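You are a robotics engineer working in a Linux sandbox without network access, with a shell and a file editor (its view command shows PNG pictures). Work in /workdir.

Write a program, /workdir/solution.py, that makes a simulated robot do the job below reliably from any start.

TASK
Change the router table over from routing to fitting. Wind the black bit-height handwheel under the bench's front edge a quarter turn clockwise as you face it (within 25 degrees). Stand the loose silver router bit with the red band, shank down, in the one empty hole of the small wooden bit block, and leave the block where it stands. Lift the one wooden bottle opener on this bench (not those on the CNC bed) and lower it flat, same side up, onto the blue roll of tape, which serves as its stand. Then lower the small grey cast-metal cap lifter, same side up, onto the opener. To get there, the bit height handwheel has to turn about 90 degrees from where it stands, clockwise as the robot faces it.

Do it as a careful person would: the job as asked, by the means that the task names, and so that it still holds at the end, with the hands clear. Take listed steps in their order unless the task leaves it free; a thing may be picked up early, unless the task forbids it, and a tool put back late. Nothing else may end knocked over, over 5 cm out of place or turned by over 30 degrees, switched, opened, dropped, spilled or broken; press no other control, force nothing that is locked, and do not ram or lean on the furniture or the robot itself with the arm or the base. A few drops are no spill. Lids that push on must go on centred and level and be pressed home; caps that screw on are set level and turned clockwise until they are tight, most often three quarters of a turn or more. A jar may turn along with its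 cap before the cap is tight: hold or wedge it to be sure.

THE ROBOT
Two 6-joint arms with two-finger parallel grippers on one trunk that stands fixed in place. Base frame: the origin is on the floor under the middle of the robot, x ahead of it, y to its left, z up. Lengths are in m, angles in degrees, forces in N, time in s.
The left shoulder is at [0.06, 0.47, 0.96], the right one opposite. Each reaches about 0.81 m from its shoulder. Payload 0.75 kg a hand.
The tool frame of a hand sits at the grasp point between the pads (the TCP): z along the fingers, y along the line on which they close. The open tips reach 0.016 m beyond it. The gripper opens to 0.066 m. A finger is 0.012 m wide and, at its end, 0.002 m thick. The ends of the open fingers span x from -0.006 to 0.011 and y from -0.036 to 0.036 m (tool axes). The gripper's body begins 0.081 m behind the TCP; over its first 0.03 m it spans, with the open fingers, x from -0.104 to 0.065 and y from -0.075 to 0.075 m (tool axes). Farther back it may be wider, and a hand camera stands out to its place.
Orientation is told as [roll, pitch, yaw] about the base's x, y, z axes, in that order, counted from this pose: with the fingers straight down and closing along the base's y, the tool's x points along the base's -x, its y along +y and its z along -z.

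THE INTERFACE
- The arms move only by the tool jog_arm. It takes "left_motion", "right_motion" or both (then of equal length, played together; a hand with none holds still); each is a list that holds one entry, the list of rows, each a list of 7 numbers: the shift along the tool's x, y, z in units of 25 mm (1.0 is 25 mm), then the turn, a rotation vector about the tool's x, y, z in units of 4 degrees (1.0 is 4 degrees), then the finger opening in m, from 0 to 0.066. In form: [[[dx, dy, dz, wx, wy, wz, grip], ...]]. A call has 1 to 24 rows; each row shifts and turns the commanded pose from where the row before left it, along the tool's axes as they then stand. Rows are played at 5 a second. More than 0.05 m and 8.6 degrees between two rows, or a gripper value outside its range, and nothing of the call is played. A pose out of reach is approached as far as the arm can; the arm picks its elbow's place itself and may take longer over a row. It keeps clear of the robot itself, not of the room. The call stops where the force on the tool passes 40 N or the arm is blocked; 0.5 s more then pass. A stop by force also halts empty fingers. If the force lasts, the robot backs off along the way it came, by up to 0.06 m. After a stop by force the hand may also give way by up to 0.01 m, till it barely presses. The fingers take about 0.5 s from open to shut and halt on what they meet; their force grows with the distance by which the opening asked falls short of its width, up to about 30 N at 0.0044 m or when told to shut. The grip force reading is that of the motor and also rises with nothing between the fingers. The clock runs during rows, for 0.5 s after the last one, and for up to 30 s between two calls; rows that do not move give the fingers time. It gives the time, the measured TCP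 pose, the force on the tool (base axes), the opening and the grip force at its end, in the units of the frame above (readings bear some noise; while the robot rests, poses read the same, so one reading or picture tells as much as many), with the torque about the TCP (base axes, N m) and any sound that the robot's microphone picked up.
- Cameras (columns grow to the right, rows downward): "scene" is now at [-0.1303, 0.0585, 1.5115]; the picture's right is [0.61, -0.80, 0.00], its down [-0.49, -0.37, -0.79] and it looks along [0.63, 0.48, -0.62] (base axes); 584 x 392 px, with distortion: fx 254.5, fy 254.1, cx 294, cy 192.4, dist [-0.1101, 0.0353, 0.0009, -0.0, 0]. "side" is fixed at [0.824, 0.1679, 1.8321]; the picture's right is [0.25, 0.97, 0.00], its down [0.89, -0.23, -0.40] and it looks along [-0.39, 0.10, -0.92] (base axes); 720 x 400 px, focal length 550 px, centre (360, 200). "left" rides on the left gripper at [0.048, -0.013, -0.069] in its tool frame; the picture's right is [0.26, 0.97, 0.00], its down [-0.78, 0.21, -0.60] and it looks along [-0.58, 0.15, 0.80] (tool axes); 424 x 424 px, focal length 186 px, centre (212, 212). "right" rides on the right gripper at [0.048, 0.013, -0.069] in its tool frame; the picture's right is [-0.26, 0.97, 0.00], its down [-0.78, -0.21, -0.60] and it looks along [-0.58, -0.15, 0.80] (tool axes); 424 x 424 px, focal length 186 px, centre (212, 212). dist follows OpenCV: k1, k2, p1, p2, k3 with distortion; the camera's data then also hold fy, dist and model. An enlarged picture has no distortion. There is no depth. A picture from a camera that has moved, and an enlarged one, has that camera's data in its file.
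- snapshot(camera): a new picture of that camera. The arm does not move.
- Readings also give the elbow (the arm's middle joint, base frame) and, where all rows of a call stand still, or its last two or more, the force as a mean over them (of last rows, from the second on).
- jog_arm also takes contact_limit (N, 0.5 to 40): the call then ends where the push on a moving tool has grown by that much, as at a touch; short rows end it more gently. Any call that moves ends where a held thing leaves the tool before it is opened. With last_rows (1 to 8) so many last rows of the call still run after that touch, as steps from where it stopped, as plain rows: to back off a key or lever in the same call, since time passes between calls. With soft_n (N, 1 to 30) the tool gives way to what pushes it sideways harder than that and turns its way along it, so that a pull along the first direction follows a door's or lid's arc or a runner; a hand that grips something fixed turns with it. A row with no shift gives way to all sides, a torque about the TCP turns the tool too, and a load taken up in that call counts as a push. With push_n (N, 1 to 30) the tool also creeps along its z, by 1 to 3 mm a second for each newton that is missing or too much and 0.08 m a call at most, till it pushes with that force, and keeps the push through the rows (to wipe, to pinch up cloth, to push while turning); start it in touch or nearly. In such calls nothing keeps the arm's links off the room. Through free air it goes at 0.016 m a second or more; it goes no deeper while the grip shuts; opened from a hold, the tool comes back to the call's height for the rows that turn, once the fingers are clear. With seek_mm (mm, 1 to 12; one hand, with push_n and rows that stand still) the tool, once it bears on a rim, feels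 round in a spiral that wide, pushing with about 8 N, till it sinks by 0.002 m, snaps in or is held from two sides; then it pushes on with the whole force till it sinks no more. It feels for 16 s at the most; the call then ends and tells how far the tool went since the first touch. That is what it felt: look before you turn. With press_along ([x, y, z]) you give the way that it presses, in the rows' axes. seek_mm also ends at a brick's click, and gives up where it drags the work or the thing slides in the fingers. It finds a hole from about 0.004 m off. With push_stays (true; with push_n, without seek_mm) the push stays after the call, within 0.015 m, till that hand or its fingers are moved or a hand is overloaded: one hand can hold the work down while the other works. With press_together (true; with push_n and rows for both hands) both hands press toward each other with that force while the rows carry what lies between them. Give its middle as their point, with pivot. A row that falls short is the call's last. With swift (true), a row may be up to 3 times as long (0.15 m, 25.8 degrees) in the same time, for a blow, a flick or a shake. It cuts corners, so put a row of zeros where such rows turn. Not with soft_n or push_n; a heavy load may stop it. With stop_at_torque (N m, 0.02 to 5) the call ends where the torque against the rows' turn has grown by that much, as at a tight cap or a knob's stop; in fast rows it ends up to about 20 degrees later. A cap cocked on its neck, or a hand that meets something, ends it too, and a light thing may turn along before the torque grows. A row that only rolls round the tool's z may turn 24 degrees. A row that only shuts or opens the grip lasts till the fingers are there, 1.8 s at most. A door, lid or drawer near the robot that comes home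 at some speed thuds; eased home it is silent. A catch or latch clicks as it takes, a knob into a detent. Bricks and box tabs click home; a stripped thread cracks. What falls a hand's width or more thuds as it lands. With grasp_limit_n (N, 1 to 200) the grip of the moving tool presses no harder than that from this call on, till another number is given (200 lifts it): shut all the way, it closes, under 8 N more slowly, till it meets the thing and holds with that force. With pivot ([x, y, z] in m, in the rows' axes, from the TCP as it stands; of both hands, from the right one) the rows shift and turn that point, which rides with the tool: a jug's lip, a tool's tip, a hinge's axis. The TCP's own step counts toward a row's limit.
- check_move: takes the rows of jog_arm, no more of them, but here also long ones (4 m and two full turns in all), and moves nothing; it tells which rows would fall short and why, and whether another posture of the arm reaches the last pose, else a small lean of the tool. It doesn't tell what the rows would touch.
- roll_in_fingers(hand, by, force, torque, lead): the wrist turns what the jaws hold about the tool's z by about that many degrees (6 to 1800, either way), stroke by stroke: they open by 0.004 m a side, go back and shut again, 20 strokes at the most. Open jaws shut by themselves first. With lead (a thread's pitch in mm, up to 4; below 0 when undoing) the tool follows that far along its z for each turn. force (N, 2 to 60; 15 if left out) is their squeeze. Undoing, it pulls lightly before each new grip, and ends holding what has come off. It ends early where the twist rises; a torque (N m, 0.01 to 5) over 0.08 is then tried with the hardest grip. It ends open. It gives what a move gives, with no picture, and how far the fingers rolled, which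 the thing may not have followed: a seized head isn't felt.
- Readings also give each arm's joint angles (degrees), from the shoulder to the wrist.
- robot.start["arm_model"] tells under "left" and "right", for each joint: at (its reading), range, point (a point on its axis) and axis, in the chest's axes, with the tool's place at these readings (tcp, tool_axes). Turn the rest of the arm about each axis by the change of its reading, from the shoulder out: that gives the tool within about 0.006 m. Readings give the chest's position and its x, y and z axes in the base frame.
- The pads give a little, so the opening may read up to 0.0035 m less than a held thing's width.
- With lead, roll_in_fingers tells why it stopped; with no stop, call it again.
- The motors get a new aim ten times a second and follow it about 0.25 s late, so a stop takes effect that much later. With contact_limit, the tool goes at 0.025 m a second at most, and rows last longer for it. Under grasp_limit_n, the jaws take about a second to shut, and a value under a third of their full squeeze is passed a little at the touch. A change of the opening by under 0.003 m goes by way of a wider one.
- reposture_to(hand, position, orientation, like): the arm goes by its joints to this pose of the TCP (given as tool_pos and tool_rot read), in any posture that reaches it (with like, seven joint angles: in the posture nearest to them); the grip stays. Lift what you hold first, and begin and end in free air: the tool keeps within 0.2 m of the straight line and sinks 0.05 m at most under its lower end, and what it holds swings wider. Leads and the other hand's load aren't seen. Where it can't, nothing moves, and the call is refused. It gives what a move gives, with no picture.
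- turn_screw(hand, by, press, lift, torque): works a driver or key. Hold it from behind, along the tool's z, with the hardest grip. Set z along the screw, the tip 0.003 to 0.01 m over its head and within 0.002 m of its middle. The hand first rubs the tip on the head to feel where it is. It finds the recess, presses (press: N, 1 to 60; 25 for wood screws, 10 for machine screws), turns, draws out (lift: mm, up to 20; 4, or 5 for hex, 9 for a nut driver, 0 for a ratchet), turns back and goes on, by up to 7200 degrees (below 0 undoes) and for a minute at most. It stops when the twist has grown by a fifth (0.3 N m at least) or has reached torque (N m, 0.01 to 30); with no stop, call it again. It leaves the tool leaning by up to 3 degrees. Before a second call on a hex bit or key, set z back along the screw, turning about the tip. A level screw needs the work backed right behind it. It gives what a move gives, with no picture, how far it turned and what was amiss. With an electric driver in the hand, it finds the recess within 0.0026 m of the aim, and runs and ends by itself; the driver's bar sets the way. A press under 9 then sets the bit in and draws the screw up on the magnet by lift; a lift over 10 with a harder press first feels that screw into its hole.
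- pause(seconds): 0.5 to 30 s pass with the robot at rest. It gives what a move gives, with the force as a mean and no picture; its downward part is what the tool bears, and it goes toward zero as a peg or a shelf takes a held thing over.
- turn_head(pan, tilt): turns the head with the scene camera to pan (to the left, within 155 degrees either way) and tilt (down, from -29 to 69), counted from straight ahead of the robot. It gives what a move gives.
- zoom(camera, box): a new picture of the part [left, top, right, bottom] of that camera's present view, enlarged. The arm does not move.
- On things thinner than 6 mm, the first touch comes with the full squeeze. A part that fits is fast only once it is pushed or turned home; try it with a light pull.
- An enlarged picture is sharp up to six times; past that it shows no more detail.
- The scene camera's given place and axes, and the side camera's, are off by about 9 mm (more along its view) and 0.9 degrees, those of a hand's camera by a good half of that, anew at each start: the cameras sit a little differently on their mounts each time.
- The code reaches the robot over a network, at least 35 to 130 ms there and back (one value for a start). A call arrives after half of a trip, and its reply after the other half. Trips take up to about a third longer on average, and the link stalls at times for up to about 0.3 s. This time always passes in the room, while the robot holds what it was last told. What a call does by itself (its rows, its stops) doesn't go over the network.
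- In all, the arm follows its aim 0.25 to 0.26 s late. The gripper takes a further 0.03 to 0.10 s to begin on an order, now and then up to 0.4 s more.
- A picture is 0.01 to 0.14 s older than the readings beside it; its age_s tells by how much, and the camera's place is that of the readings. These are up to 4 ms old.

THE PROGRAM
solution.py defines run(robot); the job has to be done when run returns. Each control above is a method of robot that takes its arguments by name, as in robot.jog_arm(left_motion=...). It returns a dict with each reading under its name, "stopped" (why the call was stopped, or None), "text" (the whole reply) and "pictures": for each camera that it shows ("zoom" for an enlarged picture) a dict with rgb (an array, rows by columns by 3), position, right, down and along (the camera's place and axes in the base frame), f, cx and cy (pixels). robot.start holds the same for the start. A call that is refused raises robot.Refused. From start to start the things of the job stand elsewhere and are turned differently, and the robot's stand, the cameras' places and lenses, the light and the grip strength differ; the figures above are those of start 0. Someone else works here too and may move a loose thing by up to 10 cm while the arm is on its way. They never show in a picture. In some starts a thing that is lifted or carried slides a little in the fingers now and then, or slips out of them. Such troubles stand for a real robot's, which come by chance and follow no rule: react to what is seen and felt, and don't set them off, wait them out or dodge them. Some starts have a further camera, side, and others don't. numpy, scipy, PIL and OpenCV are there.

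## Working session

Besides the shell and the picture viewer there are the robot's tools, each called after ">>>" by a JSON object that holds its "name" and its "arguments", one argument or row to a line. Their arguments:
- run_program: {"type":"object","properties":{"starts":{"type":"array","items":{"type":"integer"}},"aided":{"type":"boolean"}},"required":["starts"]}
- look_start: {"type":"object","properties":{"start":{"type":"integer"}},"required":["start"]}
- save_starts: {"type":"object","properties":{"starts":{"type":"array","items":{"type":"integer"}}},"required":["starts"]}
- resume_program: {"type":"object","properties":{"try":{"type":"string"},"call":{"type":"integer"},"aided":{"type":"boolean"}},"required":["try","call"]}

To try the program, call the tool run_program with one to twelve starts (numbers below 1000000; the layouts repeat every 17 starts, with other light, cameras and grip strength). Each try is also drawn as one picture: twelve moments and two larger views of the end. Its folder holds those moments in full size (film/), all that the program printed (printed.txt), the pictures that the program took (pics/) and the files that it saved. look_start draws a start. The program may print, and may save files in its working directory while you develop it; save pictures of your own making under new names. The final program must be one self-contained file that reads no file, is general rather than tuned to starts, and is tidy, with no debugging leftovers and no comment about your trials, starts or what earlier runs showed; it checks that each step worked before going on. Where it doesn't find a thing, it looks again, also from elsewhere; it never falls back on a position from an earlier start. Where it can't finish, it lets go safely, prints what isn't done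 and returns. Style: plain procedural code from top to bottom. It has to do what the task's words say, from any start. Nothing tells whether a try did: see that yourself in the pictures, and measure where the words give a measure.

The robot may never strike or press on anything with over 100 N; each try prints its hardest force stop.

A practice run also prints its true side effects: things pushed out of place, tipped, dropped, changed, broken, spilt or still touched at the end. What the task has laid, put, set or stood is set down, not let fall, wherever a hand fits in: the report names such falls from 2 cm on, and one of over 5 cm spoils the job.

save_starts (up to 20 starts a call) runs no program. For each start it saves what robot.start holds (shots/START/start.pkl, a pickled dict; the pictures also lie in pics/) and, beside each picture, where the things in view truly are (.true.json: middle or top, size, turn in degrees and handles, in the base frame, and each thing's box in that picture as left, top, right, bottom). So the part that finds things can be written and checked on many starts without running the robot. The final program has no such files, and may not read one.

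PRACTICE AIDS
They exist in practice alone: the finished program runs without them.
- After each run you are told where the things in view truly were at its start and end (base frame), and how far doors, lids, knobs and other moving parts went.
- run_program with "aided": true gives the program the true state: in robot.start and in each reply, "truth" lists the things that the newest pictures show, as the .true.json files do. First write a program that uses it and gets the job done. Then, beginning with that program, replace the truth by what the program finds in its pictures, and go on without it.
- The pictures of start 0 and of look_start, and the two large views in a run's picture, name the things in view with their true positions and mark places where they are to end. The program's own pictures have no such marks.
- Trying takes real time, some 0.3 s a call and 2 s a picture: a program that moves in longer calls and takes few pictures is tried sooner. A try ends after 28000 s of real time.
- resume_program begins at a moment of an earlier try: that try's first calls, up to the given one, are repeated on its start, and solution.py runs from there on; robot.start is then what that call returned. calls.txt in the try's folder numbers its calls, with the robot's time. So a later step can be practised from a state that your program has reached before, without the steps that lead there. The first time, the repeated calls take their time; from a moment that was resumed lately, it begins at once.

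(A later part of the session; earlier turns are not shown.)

>>> {"name": "run_program", "arguments": {
  "starts": [3,12,6],
  "aided": true
}}

```text
start 3: the program ran to its end; ended at 198 s after 139 calls; force stops 2, the hardest at 40 N; side effects: none; picture: runs/017_start3/film.png
truly, at the start (base frame, m): bit height handwheel middle [0.325, -0.31, 0.749], turned to -0.0 degrees (shut 0.0, open 360.0); straight bit middle [0.422, -0.007, 0.834], turned 90.0 degrees; fourth bit hole top [0.47, -0.126, 0.838], turned 0.0 degrees; rounded bottle opener middle [0.4, 0.26, 0.839], turned -90.0 degrees; masking tape middle [0.56, 0.295, 0.842], turned 101.0 degrees; cast cap lifter middle [0.472, 0.062, 0.841], turned -110.0 degrees; v-groove bit middle [0.47, -0.078, 0.869], turned 0.0 degrees; ball-nose bit middle [0.47, -0.102, 0.871], turned 0.0 degrees; end mill middle [0.47, -0.054, 0.871], turned 0.0 degrees; bit block middle [0.47, -0.09, 0.845], turned -90.0 degrees; round-over bit middle [0.725, -0.07, 0.826], turned to 0.0 degrees (shut 0.0, open 360.0)
truly, at the end (base frame, m): bit height handwheel middle [0.325, -0.31, 0.749], turned to -0.0 degrees (shut 0.0, open 360.0); straight bit middle [0.463, -0.119, 0.885], turned 142.0 degrees; fourth bit hole top [0.47, -0.126, 0.838], turned 0.0 degrees; rounded bottle opener middle [0.558, 0.316, 0.864], turned -90.0 degrees; masking tape middle [0.561, 0.297, 0.842], turned 102.0 degrees; cast cap lifter middle [0.472, 0.062, 0.841], turned -110.0 degrees
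truly, parts that move: bit height handwheel turns from 0 (shut) to 360 (open) degrees: -0 at the start, -0 to -0 on the way, -0 at the end; round-over bit turns from 0 (shut) to 360 (open) degrees: 0 at the start, 0 to 0 on the way, 0 at the end; infeed featherboard knob turns from 0 (shut) to 180 (open) degrees: 0 at the start, 0 to 0 on the way, 0 at the end; infeed featherboard slides from 0 (shut) to 22 (open) mm: 0 at the start, 0 to 0 on the way, 0 at the end; router switch turns from 0 (shut) to 30 (open) degrees: -0 at the start, -0 to -0 on the way, -0 at the end; sander switch slides from 0 (shut) to 14 (open) mm: 0 at the start, 0 to 0 on the way, 0 at the end; router fence slides from 0 (shut) to 113 (open) mm: 0 at the start, 0 to 0 on the way, 0 at the end; outfeed featherboard knob turns from 0 (shut) to 180 (open) degrees: 0 at the start, 0 to 0 on the way, 0 at the end
True
pick failed lifter

start 12: the program ran to its end; ended at 236 s after 162 calls; force stops 0; side effects: tape was pushed out of place; picture: runs/017_start12/film.png
truly, at the start (base frame, m): bit height handwheel middle [0.425, -0.31, 0.749], turned to -0.0 degrees (shut 0.0, open 360.0); straight bit middle [0.522, -0.007, 0.834], turned 90.0 degrees; fourth bit hole top [0.57, -0.126, 0.838], turned 0.0 degrees; rounded bottle opener middle [0.5, 0.26, 0.839], turned -90.0 degrees; masking tape middle [0.641, 0.195, 0.842], turned -90.0 degrees; cast cap lifter middle [0.613, 0.052, 0.841], turned -3.0 degrees; v-groove bit middle [0.57, -0.078, 0.869], turned 0.0 degrees; ball-nose bit middle [0.57, -0.102, 0.871], turned 0.0 degrees; end mill middle [0.57, -0.054, 0.871], turned 0.0 degrees; bit block middle [0.57, -0.09, 0.845], turned -90.0 degrees
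truly, at the end (base frame, m): bit height handwheel middle [0.425, -0.31, 0.749], turned to -0.0 degrees (shut 0.0, open 360.0); straight bit middle [0.583, -0.096, 0.864], turned 146.0 degrees; fourth bit hole top [0.57, -0.126, 0.838], turned 0.0 degrees; rounded bottle opener middle [0.618, 0.197, 0.839], turned -10.0 degrees; masking tape middle [0.785, 0.281, 0.842], turned -91.0 degrees; cast cap lifter middle [0.629, 0.199, 0.86], turned -20.0 degrees
truly, parts that move: bit height handwheel turns from 0 (shut) to 360 (open) degrees: -0 at the start, -0 to -0 on the way, -0 at the end; infeed featherboard knob turns from 0 (shut) to 180 (open) degrees: 0 at the start, 0 to 0 on the way, 0 at the end; round-over bit turns from 0 (shut) to 360 (open) degrees: 0 at the start, 0 to 0 on the way, 0 at the end; infeed featherboard slides from 0 (shut) to 22 (open) mm: 0 at the start, 0 to 0 on the way, 0 at the end; router switch turns from 0 (shut) to 30 (open) degrees: -0 at the start, -0 to -0 on the way, -0 at the end; sander switch slides from 0 (shut) to 14 (open) mm: 0 at the start, 0 to 0 on the way, 0 at the end; outfeed featherboard knob turns from 0 (shut) to 180 (open) degrees: 0 at the start, 0 to 0 on the way, 0 at the end; outfeed featherboard slides from 0 (shut) to 22 (open) mm: 0 at the start, 0 to 0 on the way, 0 at the end
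True

start 6: the program ran to its end; ended at 248 s after 170 calls; force stops 0; side effects: tape was pushed out of place; picture: runs/017_start6/film.png
truly, at the start (base frame, m): bit height handwheel middle [0.325, -0.21, 0.749], turned to -0.0 degrees (shut 0.0, open 360.0); straight bit middle [0.422, 0.093, 0.834], turned 90.0 degrees; fourth bit hole top [0.47, -0.026, 0.838], turned 0.0 degrees; rounded bottle opener middle [0.4, 0.36, 0.839], turned -90.0 degrees; masking tape middle [0.541, 0.295, 0.842], turned -90.0 degrees; cast cap lifter middle [0.541, 0.154, 0.841], turned 29.0 degrees; v-groove bit middle [0.47, 0.022, 0.869], turned 0.0 degrees; ball-nose bit middle [0.47, -0.002, 0.871], turned 0.0 degrees; end mill middle [0.47, 0.046, 0.871], turned 0.0 degrees; bit block middle [0.47, 0.01, 0.845], turned -90.0 degrees
truly, at the end (base frame, m): bit height handwheel middle [0.325, -0.21, 0.749], turned to -0.0 degrees (shut 0.0, open 360.0); straight bit middle [0.472, -0.015, 0.886], turned 126.0 degrees; fourth bit hole top [0.47, -0.026, 0.838], turned 0.0 degrees; rounded bottle opener middle [0.517, 0.292, 0.839], turned 10.0 degrees; masking tape middle [0.691, 0.391, 0.842], turned -98.0 degrees; cast cap lifter middle [0.528, 0.296, 0.86], turned 22.0 degrees
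truly, parts that move: bit height handwheel turns from 0 (shut) to 360 (open) degrees: -0 at the start, -0 to -0 on the way, -0 at the end; outfeed featherboard knob turns from 0 (shut) to 180 (open) degrees: 0 at the start, 0 to 0 on the way, 0 at the end; outfeed featherboard slides from 0 (shut) to 22 (open) mm: 0 at the start, 0 to 0 on the way, 0 at the end; round-over bit turns from 0 (shut) to 360 (open) degrees: 0 at the start, 0 to 0 on the way, 0 at the end; router fence slides from 0 (shut) to 113 (open) mm: 0 at the start, 0 to 0 on the way, 0 at the end; infeed featherboard knob turns from 0 (shut) to 180 (open) degrees: 0 at the start, 0 to 0 on the way, 0 at the end; guide bearing turns from 0 (shut) to 360 (open) degrees: 0 at the start, 0 to 0 on the way, 0 at the end; infeed featherboard slides from 0 (shut) to 22 (open) mm: 0 at the start, 0 to 0 on the way, 0 at the end
True
```

```bash
cd /workdir && ls && wc -l src/*.py dev/*.py && cat build.sh && cat src/a_geom.py src/b_motion.py
```

```text
__pycache__
build.sh
dev
mont.py
pics
runs
shots
solution.py
src
start0
truthlib.py
v
   102 src/a_geom.py
   169 src/b_motion.py
   188 src/c_vision.py
   150 src/d_world.py
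    49 src/e_things.py
   257 src/f_find.py
   159 src/g_plan.py
   125 src/h_steps.py
    30 dev/b1.py
    14 dev/b2.py
    27 dev/debug.py
    25 dev/e1.py
    22 dev/e10.py
    18 dev/e11.py
    22 dev/e12.py
    19 dev/e13.py
    44 dev/e14.py
    19 dev/e2.py
    21 dev/e3.py
    29 dev/e4.py
    48 dev/e5.py
    16 dev/e6.py
    23 dev/e7.py
    16 dev/e8.py
    22 dev/e9.py
    46 dev/f1.py
    26 dev/f2.py
     8 dev/g1.py
    26 dev/h1.py
    39 dev/h2.py
    27 dev/h3.py
    19 dev/h4.py
    17 dev/h5.py
    23 dev/h6.py
    15 dev/j1.py
    20 dev/j2.py
    64 dev/kin.py
    11 dev/layouts.py
    36 dev/lib.py
    25 dev/m0.py
    19 dev/o1.py
    14 dev/pp.py
     5 dev/pw.py
    12 dev/stub.py
    24 dev/t.py
    10 dev/t2.py
     6 dev/t3.py
     7 dev/t4.py
    15 dev/td.py
    12 dev/tl.py
    14 dev/tools.py
    98 dev/vis.py
  2252 total
#!/bin/bash
# build.sh [experiment.py]  -> debug build;  build.sh final -> clean build
cd /workdir
if [ "$1" = final ]; then cat src/*.py | grep -v '#D$' > solution.py
else cat src/*.py dev/debug.py $1 > solution.py; fi
python3 -m py_compile solution.py && wc -l solution.py
import itertools

import cv2
import numpy as np
from scipy.ndimage import gaussian_filter1d, maximum_filter1d
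from scipy.spatial.transform import Rotation

inv = np.linalg.inv
norm = np.linalg.norm
X, Y, Z = np.eye(3)


# ---------------------------------------------------------------- geometry

def rigid(place=(0, 0, 0), rotation=(0, 0, 0)):
    """A 4x4 pose from a place and a rotation vector in radians."""
    pose = np.eye(4)
    pose[:3, :3] = cv2.Rodrigues(np.array(rotation, float))[0]
    pose[:3, 3] = place
    return pose


def turn(axis, degrees):
    """A turn about a unit axis; an array of angles gives an array of turns."""
    x, y, z = axis
    cross = np.array([[0, -z, y, 0], [z, 0, -x, 0], [-y, x, 0, 0], [0, 0, 0, 0]])
    angle = np.radians(np.asarray(degrees, float))[..., None, None]
    return np.eye(4) + np.sin(angle) * cross + (1 - np.cos(angle)) * (cross @ cross)


def nudged(pose, change):
    """The pose shifted by change[:3] and turned about its own origin by change[3:6]."""
    result = rigid(rotation=change[3:6]) @ pose
    result[:3, 3] = pose[:3, 3] + change[:3]
    return result


def rotation_of(pose):
    return Rotation.from_matrix(pose[:3, :3]).as_rotvec()


def carried(pose, points):
    return np.asarray(points) @ pose[:3, :3].T + pose[:3, 3]


def raised(pose, height):
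    return rigid(Z * height) @ pose


def wrapped(degrees):
    return (degrees + 180) % 360 - 180


def bearing(vector):
    return np.degrees(np.arctan2(vector[1], vector[0]))


def distance(start, end):
    """How far two poses are apart; a turn counts as the arc of a 0.25 m lever."""
    return max(norm(end[:3, 3] - start[:3, 3]), 0.25 * norm(rotation_of(end @ inv(start))))


def line(start, end, step):
    change = np.r_[end[:3, 3] - start[:3, 3], rotation_of(end @ inv(start))]
    count = int(distance(start, end) / step) + 1
    return [nudged(start, change * (i + 1) / count) for i in range(count)]


# ---------------------------------------------------------------- the arms

SIDE = {"left": -1, "right": 1}
SHOULDER = {"left": np.array([0.06, 0.47, 0.96]), "right": np.array([0.06, -0.47, 0.96])}
UPPER_ARM, FOREARM, HAND_LENGTH = np.array([0.0595, 0, 0.3]), 0.3, 0.1997
FINGERS_DOWN = turn(Y, 180)
OPEN = 0.066
CAMERA_MOUNT = {"left": rigid((0.0477, -0.0125, -0.069), (-0.5442, -0.4186, 1.264)),
                "right": rigid((0.0477, 0.0125, -0.069), (-0.4484, -0.583, 1.7588))}
# How far an arm's errors may be off at first, and how much they may change from one look to the next.
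FIRST_DOUBT = np.array([0.7, 0.7, 0.7, 2.5, 2.5, 2.5, 0.008, 0.008, 0.005, 0.003, 0.003, 0.01])
FRESH_DOUBT = np.array([0.03, 0.03, 0.03, 0.15, 0.15, 0.15, 0.0006, 0.0006, 0.0006, 0, 0, 0])


def forward(hand, joints):
    side = SIDE[hand]
    elbow = rigid(SHOULDER[hand]) @ turn(Z, side * joints[0]) @ turn(Y, joints[1]) @ rigid(UPPER_ARM)
    wrist = elbow @ turn(Y, joints[2]) @ rigid(Z * FOREARM) @ turn(Z, side * joints[3])
    return wrist @ turn(Y, joints[4]) @ turn(Z, side * joints[5]) @ rigid(Z * HAND_LENGTH)


def inverse(hand, poses):
    """Joint angles for tool poses in the base frame; out of reach, the elbow comes out straight."""
    wrist = poses[..., :3, 3] - HAND_LENGTH * poses[..., :3, 2] - SHOULDER[hand]
    upper, crook = norm(UPPER_ARM), np.arctan2(UPPER_ARM[0], UPPER_ARM[2])
    bend = np.arccos(np.clip(((wrist ** 2).sum(-1) - upper ** 2 - FOREARM ** 2) / (2 * upper * FOREARM), -1, 1))
    lean = (np.arctan2(norm(wrist[..., :2], axis=-1), wrist[..., 2])
            - np.arctan2(FOREARM * np.sin(bend), upper + FOREARM * np.cos(bend)))
    waist = np.arctan2(wrist[..., 1], wrist[..., 0])
    rest = turn(Y, -np.degrees(lean + bend)) @ turn(Z, -np.degrees(waist)) @ poses
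    return np.degrees(np.stack([SIDE[hand] * waist, lean - crook, bend + crook,
                                SIDE[hand] * np.arctan2(rest[..., 1, 2], rest[..., 0, 2]),
                                np.arccos(np.clip(rest[..., 2, 2], -1, 1)),
                                SIDE[hand] * np.arctan2(rest[..., 2, 1], -rest[..., 2, 0])], -1))


def new_arm(robot, hand):
    """All that is known of an arm. Its errors are six joint offsets and a shift and turn of its foot."""
    arm = dict(robot=robot, hand=hand, base=rigid(-BENCH_HEIGHT * Z), in_step=False, trim=np.zeros(6), grip=OPEN,
               holds=None, mount=CAMERA_MOUNT[hand], errors=np.zeros(12), doubt=np.diag(FIRST_DOUBT ** 2),
               white=np.full(3, 0.6), calibrated=False)
    take_reading(arm, robot.start)
    arm["command"] = arm["joints"]
    return arm


def true_pose(arm, joints, errors):
    """The tool's pose in the bench frame when its joints read these angles."""
    return nudged(arm["base"], errors[6:]) @ forward(arm["hand"], joints + errors[:6])


def tool_pose(arm):
    return true_pose(arm, arm["joints"], arm["errors"])


def joints_for(arm, poses):
    return inverse(arm["hand"], inv(nudged(arm["base"], arm["errors"][6:])) @ poses) - arm["errors"][:6]


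def shoulder_of(arm):
    return carried(arm["base"], SHOULDER[arm["hand"]])


def take_reading(arm, reading):
    hand = arm["hand"]
    angles = Rotation.from_euler("xyz", reading[hand + "_tool_rot"], degrees=True)
    arm["joints"] = inverse(hand, rigid(reading[hand + "_tool_pos"], angles.as_rotvec()) @ FINGERS_DOWN)
    arm["width"] = reading[hand + "_grip_width"]


# ---------------------------------------------------------------- moving

ROW_TIME = 0.2
JOINT_LOW = np.array([-173, -100, 14, -173, -103, -173])
JOINT_HIGH = np.array([173, 69, 175, 173, 124, 173])
CREEP_TIME = np.array([8, 35, 6, 0.5, 0.5, 0.5])
EXTRA_SAG = {"bit": 0.02, "opener": 0.2, "lifter": 0.08}
PARKED = np.array([-55.0, -20, 100, 0, 100, 0])
TRAVEL_HEIGHT = 0.13


def with_lead(arm, joints, speed):
    """The command that makes the soft joints pass these angles at this speed, against sag and friction."""
    lever = carried(turn(Y, joints[1]), UPPER_ARM)[0]
    sag = np.array([0, 0.6 + 2.6 * lever, 0.28, 0, 0.1, 0]) * (1 + EXTRA_SAG.get(arm["holds"], 0))
    rising = np.array([0.1, 0.55 + 1.2 * lever, 0.28, 0.1, 0.1, 0.1])
    falling = np.array([0.1, 0.75 + 3.6 * lever, 0.36, 0.1, 0.1, 0.1])
    return joints - sag + arm["trim"] + np.clip(speed * CREEP_TIME, -falling, rising)


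def play(arm, commands, **options):
    """Sends joint commands as rows; tells whether all of them were played."""
    hand = arm["hand"]
    poses = [forward(hand, arm["command"])]
    for command in commands:
        poses += line(poses[-1], forward(hand, command), 0.037)
    for first in range(0, len(poses) - 1, 24):
        part = np.array(poses[first:first + 25])
        rows = [np.r_[step[:3, 3] / 0.025, np.degrees(rotation_of(step)) / 4, arm["grip"]].round(7).tolist()
                for step in inv(part[:-1]) @ part[1:]]
        reading = arm["robot"].jog_arm(**{hand + "_motion": [rows]}, **options)
        take_reading(arm, reading)
        arm["reading"] = reading  #D
        if reading["stopped"] or "short" in reading["text"] or distance(part[-1], forward(hand, arm["joints"])) > 0.06:
            log("STOP", arm["joints"], distance(part[-1], forward(hand, arm["joints"])), reading["text"].splitlines()[-1])  #D
            arm.update(command=arm["joints"], in_step=False)
            return False
    arm["command"] = commands[-1]
    return True


def joint_path(arm, poses):
    """The joint angles along the poses, without jumps and within the joints' ranges."""
    path = np.unwrap(np.vstack([arm["joints"], joints_for(arm, poses)]), period=360, axis=0)
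    return np.clip(path[1:], JOINT_LOW, JOINT_HIGH)


def paced(hand, path, step):
    """The joint path cut into rows of at most step metres, gentle at its ends and where the elbow is stretched."""
    poses = [forward(hand, joints) for joints in path]
    lengths = np.array([distance(a, b) for a, b in zip(poses, poses[1:])])
    strain = 14 * abs(np.diff(path[:, 2])) / np.maximum(path[1:, 2] - 11, 10)
    clock = np.r_[0, np.cumsum(np.maximum(lengths / step, strain) + 1e-6)]
    count = int(clock[-1]) + 1
    rates = np.convolve(np.ones(count), np.ones(1 + int(lengths.sum() / count / 0.009)))
    ticks = np.r_[0, np.cumsum(rates)] * clock[-1] / rates.sum()
    return np.column_stack([np.interp(ticks, clock, angles) for angles in path.T])


def follow(arm, poses, step):
    """Leads the tool along the poses and leaves the joints at rest without strain."""
    path = paced(arm["hand"], np.vstack([arm["joints"], joint_path(arm, poses)]), step)
    speeds = np.diff(path, axis=0) / ROW_TIME * (len(path) - 1) / (len(path) + 3)
    commands = [with_lead(arm, joints, speed) for joints, speed in zip(path, [speeds[0], *speeds])]
    played = play(arm, commands + commands[-1:] * 3 + [with_lead(arm, path[-1], 0)])
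    record("follow", arm["hand"], path[0], path[-1], speeds[-1], commands[-1], arm["joints"], arm["width"], arm["holds"], arm["trim"].copy(), len(path))  #D
    return played


def move(arm, pose, step=0.02, within=0.003, attempts=4):
    """Goes straight to the pose and corrects what the joints fall short; tells whether it got there."""
    for attempt in range(attempts):
        if attempt:
            arm["trim"][:3] = np.clip(arm["trim"] + 0.5 * (joints_for(arm, pose) - arm["joints"]), -1, 1)[:3]
        if not follow(arm, line(tool_pose(arm), pose, 0.005), step):
            return False
        log("  move", arm["hand"], pose[:3, 3], "miss", (tool_pose(arm)[:3, 3] - pose[:3, 3]) * 1e3, arm["trim"][:3])  #D
        if norm(tool_pose(arm)[:3, 3] - pose[:3, 3]) < within:
            return distance(tool_pose(arm), pose) < within + 0.02
    return False


def set_grip(arm, opening, **options):
    arm["grip"] = float(opening)
    play(arm, [arm["command"]] * 3, **options)


def overhead(arm, pose, height=TRAVEL_HEIGHT):
    """The pose raised to the height, and drawn toward the shoulder as far as the arm's reach asks."""
    pose = raised(pose, max(0, height - pose[2, 3]))
    wrist = carried(pose, -HAND_LENGTH * Z) - shoulder_of(arm)
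    reach = np.interp(pose[2, 3], (0.06, TRAVEL_HEIGHT), (0.595, 0.585))
    excess = max(0, 1 - np.sqrt(reach ** 2 - wrist[2] ** 2) / norm(wrist[:2]))
    return rigid(-excess * wrist * [1, 1, 0]) @ pose


def swing(arm, joints):
    """Rises clear of the bench and goes to the posture joint by joint, without dipping on the way."""
    for step in (0.032, 0.02, 0.012):
        rise = line(tool_pose(arm), overhead(arm, tool_pose(arm)), 0.01)
        poses = [true_pose(arm, between, arm["errors"]) for between in np.linspace(joint_path(arm, rise)[-1], joints)]
        heights = np.linspace(poses[0][2, 3], poses[-1][2, 3])
        if follow(arm, rise + [overhead(arm, pose, height) for pose, height in zip(poses, heights)], step):
            return True
    return False


def travel(arm, pose):
    return swing(arm, joints_for(arm, overhead(arm, pose)))


def get_in_step(arm):
    """Rows count from the robot's own last command; a move to an absolute pose makes that known again."""
    pose = forward(arm["hand"], arm["command"])
    angles = Rotation.from_matrix((pose @ FINGERS_DOWN)[:3, :3]).as_euler("xyz", degrees=True)
    try:
        take_reading(arm, arm["robot"].reposture_to(hand=arm["hand"], position=pose[:3, 3].tolist(),
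                                                    orientation=angles.tolist(),
                                                    like=np.insert(arm["command"], 2, 0).tolist()))
        arm.update(in_step=True, trim=np.zeros(6))
    except arm["robot"].Refused as refusal:
        print("The arm carries on from its readings:", refusal)


def park(arm):
    """Swings the arm out of the view. A stretched arm folds joint by joint, or its friction reads as a blow."""
    if arm["joints"][2] < 36 and tool_pose(arm)[2, 3] > TRAVEL_HEIGHT:
        for change in ([0, -15, 0, 0, 15, 0], [0, 0, 22, 0, -22, 0]):
            follow(arm, [true_pose(arm, arm["joints"] + change, arm["errors"])], 0.03)
    moved = abs(arm["joints"] - PARKED).max() > 6 and swing(arm, PARKED)
    if moved and not arm["in_step"]:
        get_in_step(arm)
    return moved
```

```bash
cd /workdir && cat src/c_vision.py src/d_world.py
```

```text
# ---------------------------------------------------------------- pictures

def as_view(picture):
    """A picture without distortion, in linear light, with its camera's stated pose."""
    rgb, centre = picture["rgb"], np.array([picture["cx"], picture["cy"]]) - 0.5
    if picture.get("dist") is not None:
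        lens = np.array([[picture["f"], 0, centre[0]], [0, picture["fy"], centre[1]], [0, 0, 1]])
        ideal = np.array([[picture["f"], 0, centre[0]], [0, picture["f"], centre[1]], [0, 0, 1]])
        rgb = cv2.undistort(rgb, lens, np.array(picture["dist"]), None, ideal)
    pose = rigid(picture["position"], rotation_of(np.column_stack([picture[key] for key in ("right", "down", "along")])))
    return dict(light=(rgb.astype(np.float32) / 255) ** 2.2, f=picture["f"], centre=centre, pose=pose,
                shown=np.pad(np.ones(np.subtract(rgb.shape[:2], 6), np.float32), 3), screens=[])


def project(view, points, pose=None):
    pose = view["pose"] if pose is None else pose
    seen = (np.asarray(points) - pose[:3, 3]) @ pose[:3, :3]
    return view["centre"] + view["f"] * seen[..., :2] / np.maximum(seen[..., 2:], 1e-3)


def sample(image, pixels):
    grid = np.clip(pixels, -1e4, 1e4).reshape(len(pixels), -1, 2).astype(np.float32)
    return cv2.remap(image, grid, None, cv2.INTER_LINEAR).reshape(pixels.shape[:-1] + image.shape[2:])


def screened(view, screens):
    """The view with the parts out of use that lie behind any of the screens, each a cloud of points."""
    shown = view["shown"].copy()
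    for points in screens:
        outline = cv2.convexHull(np.clip(project(view, points), -30000, 30000).astype(np.int32))
        cv2.fillConvexPoly(shown, outline, 0)
        cv2.polylines(shown, [outline], True, 0, 7)
    return {**view, "shown": shown, "screens": view["screens"] + screens}


def zoom(view, point, span):
    """An enlarged view, about span metres high at the point, from the camera whose whole view is given."""
    size = np.array(view["shown"].shape[::-1])
    share = np.clip(span * view["f"] / carried(inv(view["pose"]), point)[2] / size[1], 1 / 6, 1)
    corner = np.clip(project(view, point) - size * share / 2, 0, size * (1 - share))
    box = np.r_[corner, corner + size * share].astype(int).tolist()
    picture = view["robot"].zoom(camera=view["camera"], box=box)["pictures"]["zoom"]
    return screened({**view, **as_view(picture), "pose": view["pose"]}, view["screens"])


def snapshot(robot, camera):
    return dict(as_view(robot.snapshot(camera=camera)["pictures"][camera]), robot=robot, camera=camera)


def from_above(view, low, high, height, cell):
    """The view laid onto a level plane, as a map with rows along x and columns along y, and what it covers."""
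    xs, ys = np.meshgrid(np.arange(low[0], high[0], cell), np.arange(low[1], high[1], cell), indexing="ij")
    pixels = project(view, np.dstack([xs, ys, np.full_like(xs, height)]))
    return sample(view["light"], pixels), sample(view["shown"], pixels) > 0.99


# ---------------------------------------------------------------- fitting models to edges

# An edge is a row of seven numbers: a point, a point a little farther along it, and its kind.
# Seen along the edge, its left side is the darker or the lighter one, or either; or it is a dark line.
DARKER, LIGHTER, EITHER, DARK_LINE = range(4)


def edges_along(corners, kind, spacing):
    rows = []
    for start, end in zip(np.array(corners[:-1], float), np.array(corners[1:], float)):
        count = max(1, round(norm(end - start) / spacing))
        points = start + np.outer((np.arange(count) + 0.5) / count, end - start)
        rows.append(np.c_[points, points + 1e-4 * (end - start) / norm(end - start), np.full(count, kind)])
    return np.vstack(rows)


def edges_moved(pose, edges):
    return np.c_[carried(pose, edges[:, :3]), carried(pose, edges[:, 3:6]), edges[:, 6]]


def edge_strengths(view, camera, edges, reach):
    """How strongly each edge shows at offsets of up to reach pixels across it."""
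    start = project(view, edges[:, :3], camera)
    along = project(view, edges[:, 3:6], camera) - start
    along /= norm(along, axis=1, keepdims=True) + 1e-12
    across = along[:, ::-1] * [1, -1]
    offsets = np.arange(-reach - 6, reach + 6.25, 0.5)
    pixels = start[:, None] + offsets[:, None] * across[:, None]
    profile = sum(sample(view["light"], pixels + k * along[:, None]) for k in (-1.5, 0, 1.5)) / 3
    slopes = gaussian_filter1d(profile, 1.6, axis=1, order=1) / (profile.mean((1, 2), keepdims=True) + 0.01)
    slope = slopes.mean(2)
    falls, rises = np.maximum(-slope, 0), np.maximum(slope, 0)
    dips = np.sqrt(np.max([np.roll(falls, k, 1) * np.roll(rises, -k, 1) for k in range(2, 10)], 0))
    strength = np.choose(edges[:, 6:].astype(int), [falls, rises, np.sqrt(slope ** 2 + 4 * slopes.var(2)), dips])
    shown = maximum_filter1d(1 - sample(view["shown"], pixels), 7, axis=1) < 0.01
    return across, offsets[12:-12], np.where(shown, strength, np.nan)[:, 12:-12]


def edge_slopes(model, state, spread, across):
    """How many pixels each edge moves across itself for a step along each column of spread."""
    def places(values):
        return np.vstack([project(view, edges[:, :3], camera) for view, camera, edges in model(values)])
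    now = places(state)
    return np.array([((places(state + 1e-3 * step) - now) * across).sum(1) * 1e3 for step in spread.T]).T


def search(model, guess, spread, reach):
    """The state near the guess that puts most edges on edges of the pictures, found by trying many."""
    found = [edge_strengths(*part, reach) for part in model(guess)]
    strength = np.nan_to_num(np.vstack([part[2] for part in found]))
    useful = strength.max(1) > 0.04
    if useful.sum() < 10:
        return guess
    slopes = edge_slopes(model, guess, spread, np.vstack([part[0] for part in found]))[useful]
    strength = np.minimum(strength[useful] / 0.08, 1) ** 2
    random = np.random.default_rng(0)
    trials = random.normal(size=(4000, spread.shape[1]))
    for blur in (6, 4, 2.5, 1.5, 1):
        blurred = gaussian_filter1d(maximum_filter1d(strength, int(2 * blur) + 1, axis=1), blur, axis=1)
        blurred[:, [0, -1]] = 0
        columns = np.clip(np.rint(2 * (trials @ slopes.T + reach)), 0, 4 * reach).astype(int)
        scores = blurred[np.arange(len(slopes)), columns].sum(1) - 0.5 * (trials ** 2).sum(1)
        best = trials[np.argsort(-scores)[:60]]
        scatter = min(0.5, blur / np.sqrt((slopes ** 2).sum(1).mean()))
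        trials = np.vstack([best, random.normal(np.repeat(best, 30, 0), scatter)])
    return guess + spread @ best[0]


def fit(model, guess, spread, start=None, reaches=(6, 4, 3, 2, 2)):
    """Pulls a model onto the nearest edges. model(state) lists (view, camera pose, edges) for each view.

    Gives the state, the share of the edges in sight that were met, and the covariance."""
    state = np.array(guess if start is None else start, float)
    for reach in reaches:
        found = [edge_strengths(*part, reach) for part in model(state)]
        offsets, strength = found[0][1][1:-1], np.vstack([part[2] for part in found])
        before, here, after = strength[:, :-2], strength[:, 1:-1], strength[:, 2:]
        peaks = (here >= before) & (here > after) & (here > 0.02)
        merit = np.where(peaks, np.sqrt(here) * np.exp(-1.1 * (offsets / reach) ** 2), 0)
        exact = offsets + 0.25 * (before - after) / np.minimum(before - 2 * here + after, -1e-9)
        met = peaks.any(1)
        misses = np.where(met, exact[np.arange(len(met)), merit.argmax(1)], 0)
        slopes = edge_slopes(model, state, spread, np.vstack([part[0] for part in found])) * met[:, None]
        step = np.zeros(spread.shape[1])
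        for scale in (reach / 2, reach / 3, reach / 4, reach / 4):
            weights = 2 / (1 + ((misses - slopes @ step) / scale) ** 2)
            stiffness = slopes.T @ (slopes * weights[:, None]) + np.eye(len(step))
            step = np.linalg.solve(stiffness, slopes.T @ (weights * misses) - np.linalg.pinv(spread) @ (state - guess))
        state = state + spread @ step
    in_sight = np.isfinite(strength[:, 2 * reach]).sum()
    quality = (met & (abs(misses - slopes @ step) < 1)).sum() / max(in_sight, 0.25 * len(met))
    return state, quality, spread @ inv(stiffness) @ spread.T


# ---------------------------------------------------------------- the router table

# The bench frame has its origin where the router's bit comes through the top, x away from the front edge.
BENCH_HEIGHT = 0.83
FRONT_EDGE = -0.415
TOP_FRONT, TOP_SIDE = -0.3365, 0.4112
TRACK_FRONT, TRACK_BACK = -0.154, -0.1243
PLATE_FRONT, PLATE_SIDE = -0.1121, 0.1486
TABLE_EDGES = np.vstack([edges_along([(*start, 0), (*end, 0)], kind, 0.009) for start, end, kind in [
    ((TOP_FRONT, -0.4), (TOP_FRONT, 0.4), DARK_LINE),
    ((-0.33, TOP_SIDE), (-0.16, TOP_SIDE), DARK_LINE), ((-0.12, TOP_SIDE), (0.1, TOP_SIDE), DARK_LINE),
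    ((-0.33, -TOP_SIDE), (-0.16, -TOP_SIDE), DARK_LINE), ((-0.12, -TOP_SIDE), (0.1, -TOP_SIDE), DARK_LINE),
    ((TRACK_FRONT, 0.7), (TRACK_FRONT, -0.7), DARKER), ((TRACK_BACK, -0.7), (TRACK_BACK, 0.7), DARKER),
    ((PLATE_FRONT, 0.13), (PLATE_FRONT, -0.13), DARKER),
    ((-0.09, -PLATE_SIDE), (0.09, -PLATE_SIDE), DARKER), ((0.09, PLATE_SIDE), (-0.09, PLATE_SIDE), DARKER),
    ((FRONT_EDGE, -0.7), (FRONT_EDGE, 0.7), DARKER)]])


def spot_table(view):
    """A rough pose of the bench frame, from the pattern of white top, black parts and wood, and its score."""
    cell, low = 0.008, np.array([0.0, -1.5])
    light, covered = from_above(view, low, (1.5, 1.5), BENCH_HEIGHT, cell)
    logs = np.log(light + 0.01)
    features = np.dstack([logs.mean(2), 2 * (logs[..., 0] - logs[..., 2])])
    features[~covered] = features[covered].mean(0) if covered.any() else 0
    grid = np.dstack([*np.meshgrid(np.arange(-0.4, 0.1, cell), np.arange(-0.55, 0.55, cell), indexing="ij")])
    trials = []
    for yaw in range(-18, 19, 2):
        x, y = np.moveaxis(grid @ turn(Z, yaw)[:2, :2], 2, 0)
        pattern = np.where(((x > TOP_FRONT) & (abs(y) < TOP_SIDE))[..., None], (0, 0), (-0.5, 2))
        pattern[(x > TRACK_FRONT) & (x < TRACK_BACK) | (x > PLATE_FRONT) & (abs(y) < PLATE_SIDE)] = (-2.5, 0)
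        scores = cv2.matchTemplate(features, pattern.astype(np.float32), cv2.TM_CCOEFF_NORMED)
        scores *= cv2.matchTemplate(np.float32(covered), np.ones_like(x, np.float32), cv2.TM_CCORR) > 0.6 * x.size
        place = low + cell * np.array(np.unravel_index(scores.argmax(), scores.shape)) - grid[0, 0]
        trials.append((scores.max(), rigid((*place, BENCH_HEIGHT)) @ turn(Z, yaw)))
    return max(trials, key=lambda trial: trial[0])


def white_in(view, otherwise):
    """The colour of the table's white top in this view."""
    top = np.mgrid[TOP_FRONT + 0.01:TRACK_FRONT - 0.01:0.01, 0.01 - TOP_SIDE:TOP_SIDE:0.01, 0:1][..., 0]
    pixels = project(view, np.moveaxis(top, 0, 2))
    colours = sample(view["light"], pixels)[sample(view["shown"], pixels) > 0.99]
    if len(colours) < 300:
        return otherwise
    return np.median(colours[colours[:, 2] >= np.percentile(colours[:, 2], 30)], axis=0) + 0.001


def turn_head_to(robot, camera_place, point):
    way = point - camera_place
    robot.turn_head(pan=float(bearing(way)), tilt=float(min(bearing([norm(way[:2]), -way[2]]), 68)))


def look_from_head(job, point):
    """Turns the head to a point on the bench and finds the camera's true pose from the table's lines."""
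    robot, base = job["robot"], job["base"]
    turn_head_to(robot, robot.start["pictures"]["scene"]["position"], carried(inv(base), point))
    view = snapshot(robot, "scene")
    stated, spread = view["pose"], np.diag([0.012] * 3 + [0.015] * 3)
    views = [view]

    def model(change):
        return [(each, nudged(base @ stated, change), TABLE_EDGES) for each in views]
    change, _, _ = fit(model, np.zeros(6), spread, search(model, np.zeros(6), spread, 15))
    view["pose"] = nudged(base @ stated, change)
    views = [zoom(view, (-0.19, y, 0), 0.55) for y in (-0.2, 0.25)]
    change, quality, _ = fit(model, np.zeros(6), spread, change)
    view["pose"] = nudged(base @ stated, change)
    log("head", quality, change)  #D
    if quality < 0.55:
        return False
    base = turn(Z, bearing((view["pose"] @ inv(stated))[:2, 0]))
    base[:3, 3] = (view["pose"][:3, 3] - carried(base, stated[:3, 3])) * [1, 1, 0] - BENCH_HEIGHT * Z
    view["white"] = white_in(view, np.full(3, 0.6))
    job.update(scene=view, base=base)
    return True


def find_table(job):
    robot = job["robot"]
    pan, tilt = robot.start["head pan, tilt"]
    for pan, tilt in ((pan, tilt), (0, 45), (35, 45), (-35, 45)):
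        robot.turn_head(pan=pan, tilt=tilt)
        score, bench = spot_table(snapshot(robot, "scene"))
        job["base"] = inv(bench)
        if score > 0.3 and look_from_head(job, (-0.27, 0.1, 0)):
            for arm in job["arms"]:
                arm["base"] = job["base"]
            return True
    return False


# ---------------------------------------------------------------- calibrating the hands

FINGERTIP = np.array([0.0025, 0, 0.0169])


def finger_corners(opening, depth):
    """The four corners of the finger on the tool's +y side, this far back from its tip."""
    return np.array([(x, opening / 2 + y, FINGERTIP[2] - depth)
                     for x in (0.0074 + 0.204 * depth, -0.0025 - 0.358 * depth)
                     for y in (0.1005 * depth, 0.0022 + 0.437 * depth)])


def finger_edges(opening):
    """The outline of both fingers as the hand's camera sees it, in the tool frame."""
    tip, near, middle, far = (finger_corners(opening, depth) for depth in (0, 0.001, 0.03, 0.05))
    one = np.vstack([edges_along(corners, DARKER, 0.0012) for corners in (
        (middle[1], near[1]), (tip[0] - 0.001 * X, tip[2] + 0.001 * X), (near[2], far[2]))])
    return np.vstack([one, np.c_[one[:, :6] * [1, -1, 1, 1, -1, 1], np.full(len(one), LIGHTER)]])


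def screens_of(arm):
    """The fingers and what they hold, as clouds of points in the tool frame."""
    corners = np.vstack([finger_corners(arm["width"], depth) for depth in (0, 0.07)])
    load = [carried(arm["load"], body_of(arm["holds"]))] if arm["holds"] in ("opener", "lifter") else []
    return [corners, corners * [1, -1, 1]] + load


def look_from_hand(arm):
    """A view of the hand's camera. The table's lines in it sharpen what is known of the arm's errors."""
    hand = arm["hand"]
    whole = snapshot(arm["robot"], hand)
    arm["joints"] = inverse(hand, whole["pose"] @ inv(CAMERA_MOUNT[hand]))
    camera = whole["pose"] = tool_pose(arm) @ arm["mount"]
    view = screened(whole, [carried(tool_pose(arm), points) for points in screens_of(arm)])
    edges = TABLE_EDGES[carried(inv(camera), TABLE_EDGES[:, :3])[:, 2] > 0.04]
    edges = edges[sample(view["shown"], project(view, edges[:, :3], camera)) > 0] if len(edges) else edges
    spread = np.linalg.cholesky(arm["doubt"] + np.diag(FRESH_DOUBT ** 2))

    def model(errors):
        return [(view, true_pose(arm, arm["joints"], errors) @ arm["mount"], edges)]
    trusted = False
    if len(edges) > 40:
        errors, quality, doubt = fit(model, arm["errors"], spread, search(model, arm["errors"], spread, 40))
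        trusted = quality > 0.45
        before = tool_pose(arm)  #D
        if trusted:
            arm.update(errors=errors, doubt=doubt)
        log("  look", hand, len(edges), quality, (tool_pose(arm) - before)[:3, 3] * 1e3, np.degrees(rotation_of(tool_pose(arm) @ inv(before))))  #D
    if not arm["calibrated"]:
        arm["white"] = white_in(view, arm["white"])
    whole.update(pose=tool_pose(arm) @ arm["mount"], white=arm["white"], trusted=trusted)
    return screened(whole, [carried(tool_pose(arm), points) for points in screens_of(arm)[:2]])


def find_mount(arm):
    """Finds where the camera sits on the hand from the outline of the fingers against the white top."""
    robot, hand, nominal = arm["robot"], arm["hand"], CAMERA_MOUNT[arm["hand"]]
    shots = []
    for opening, span in ((OPEN, 0.11), (0.02, 0.09)):
        if arm["grip"] != opening:
            set_grip(arm, opening)
        whole = dict(as_view(robot.start["pictures"][hand]), robot=robot, camera=hand, pose=nominal)
        shots.append((zoom(whole, (0, 0, 0), span), finger_edges(arm["width"])))

    def model(change):
        return [(view, nudged(nominal, change), edges) for view, edges in shots]
    spread = np.diag([0.005] * 3 + [0.008] * 3)
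    change, quality, _ = fit(model, np.zeros(6), spread, search(model, np.zeros(6), spread, 90), (15, 10, 6, 4, 2, 2))
    log("mount", hand, quality, change)  #D
    if quality > 0.6:
        arm["mount"] = nudged(nominal, change)
    return quality > 0.6


def hover_pose(arm, point, yaw=0):
    """A pose high over the point, with the fingers leaning as the reach asks."""
    way = point - shoulder_of(arm)
    lean = np.clip(200 * (norm(way[:2]) - 0.56), -10, 20)
    return overhead(arm, rigid(point) @ turn(Z, bearing(way)) @ turn(Y, -lean) @ turn(Z, yaw) @ FINGERS_DOWN)


def calibrate(arm):
    """Learns the camera's mount and the arm's errors over the white top; tells whether that worked."""
    if arm["calibrated"]:
        return True
    mounted, looks = False, 0
    for x, y, yaw in ((-0.23, 0.24, 0), (-0.28, 0.12, 45), (-0.2, 0.18, -30), (-0.25, 0.3, 20), (-0.3, 0.05, 0)):
        travel(arm, hover_pose(arm, np.array([x, np.clip(shoulder_of(arm)[1], -y, y), 0]), yaw * SIDE[arm["hand"]]))
        mounted = mounted or find_mount(arm)
        looks += mounted and look_from_hand(arm)["trusted"]
        if looks == 2:
            arm["calibrated"] = True
            break
    return arm["calibrated"]
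```

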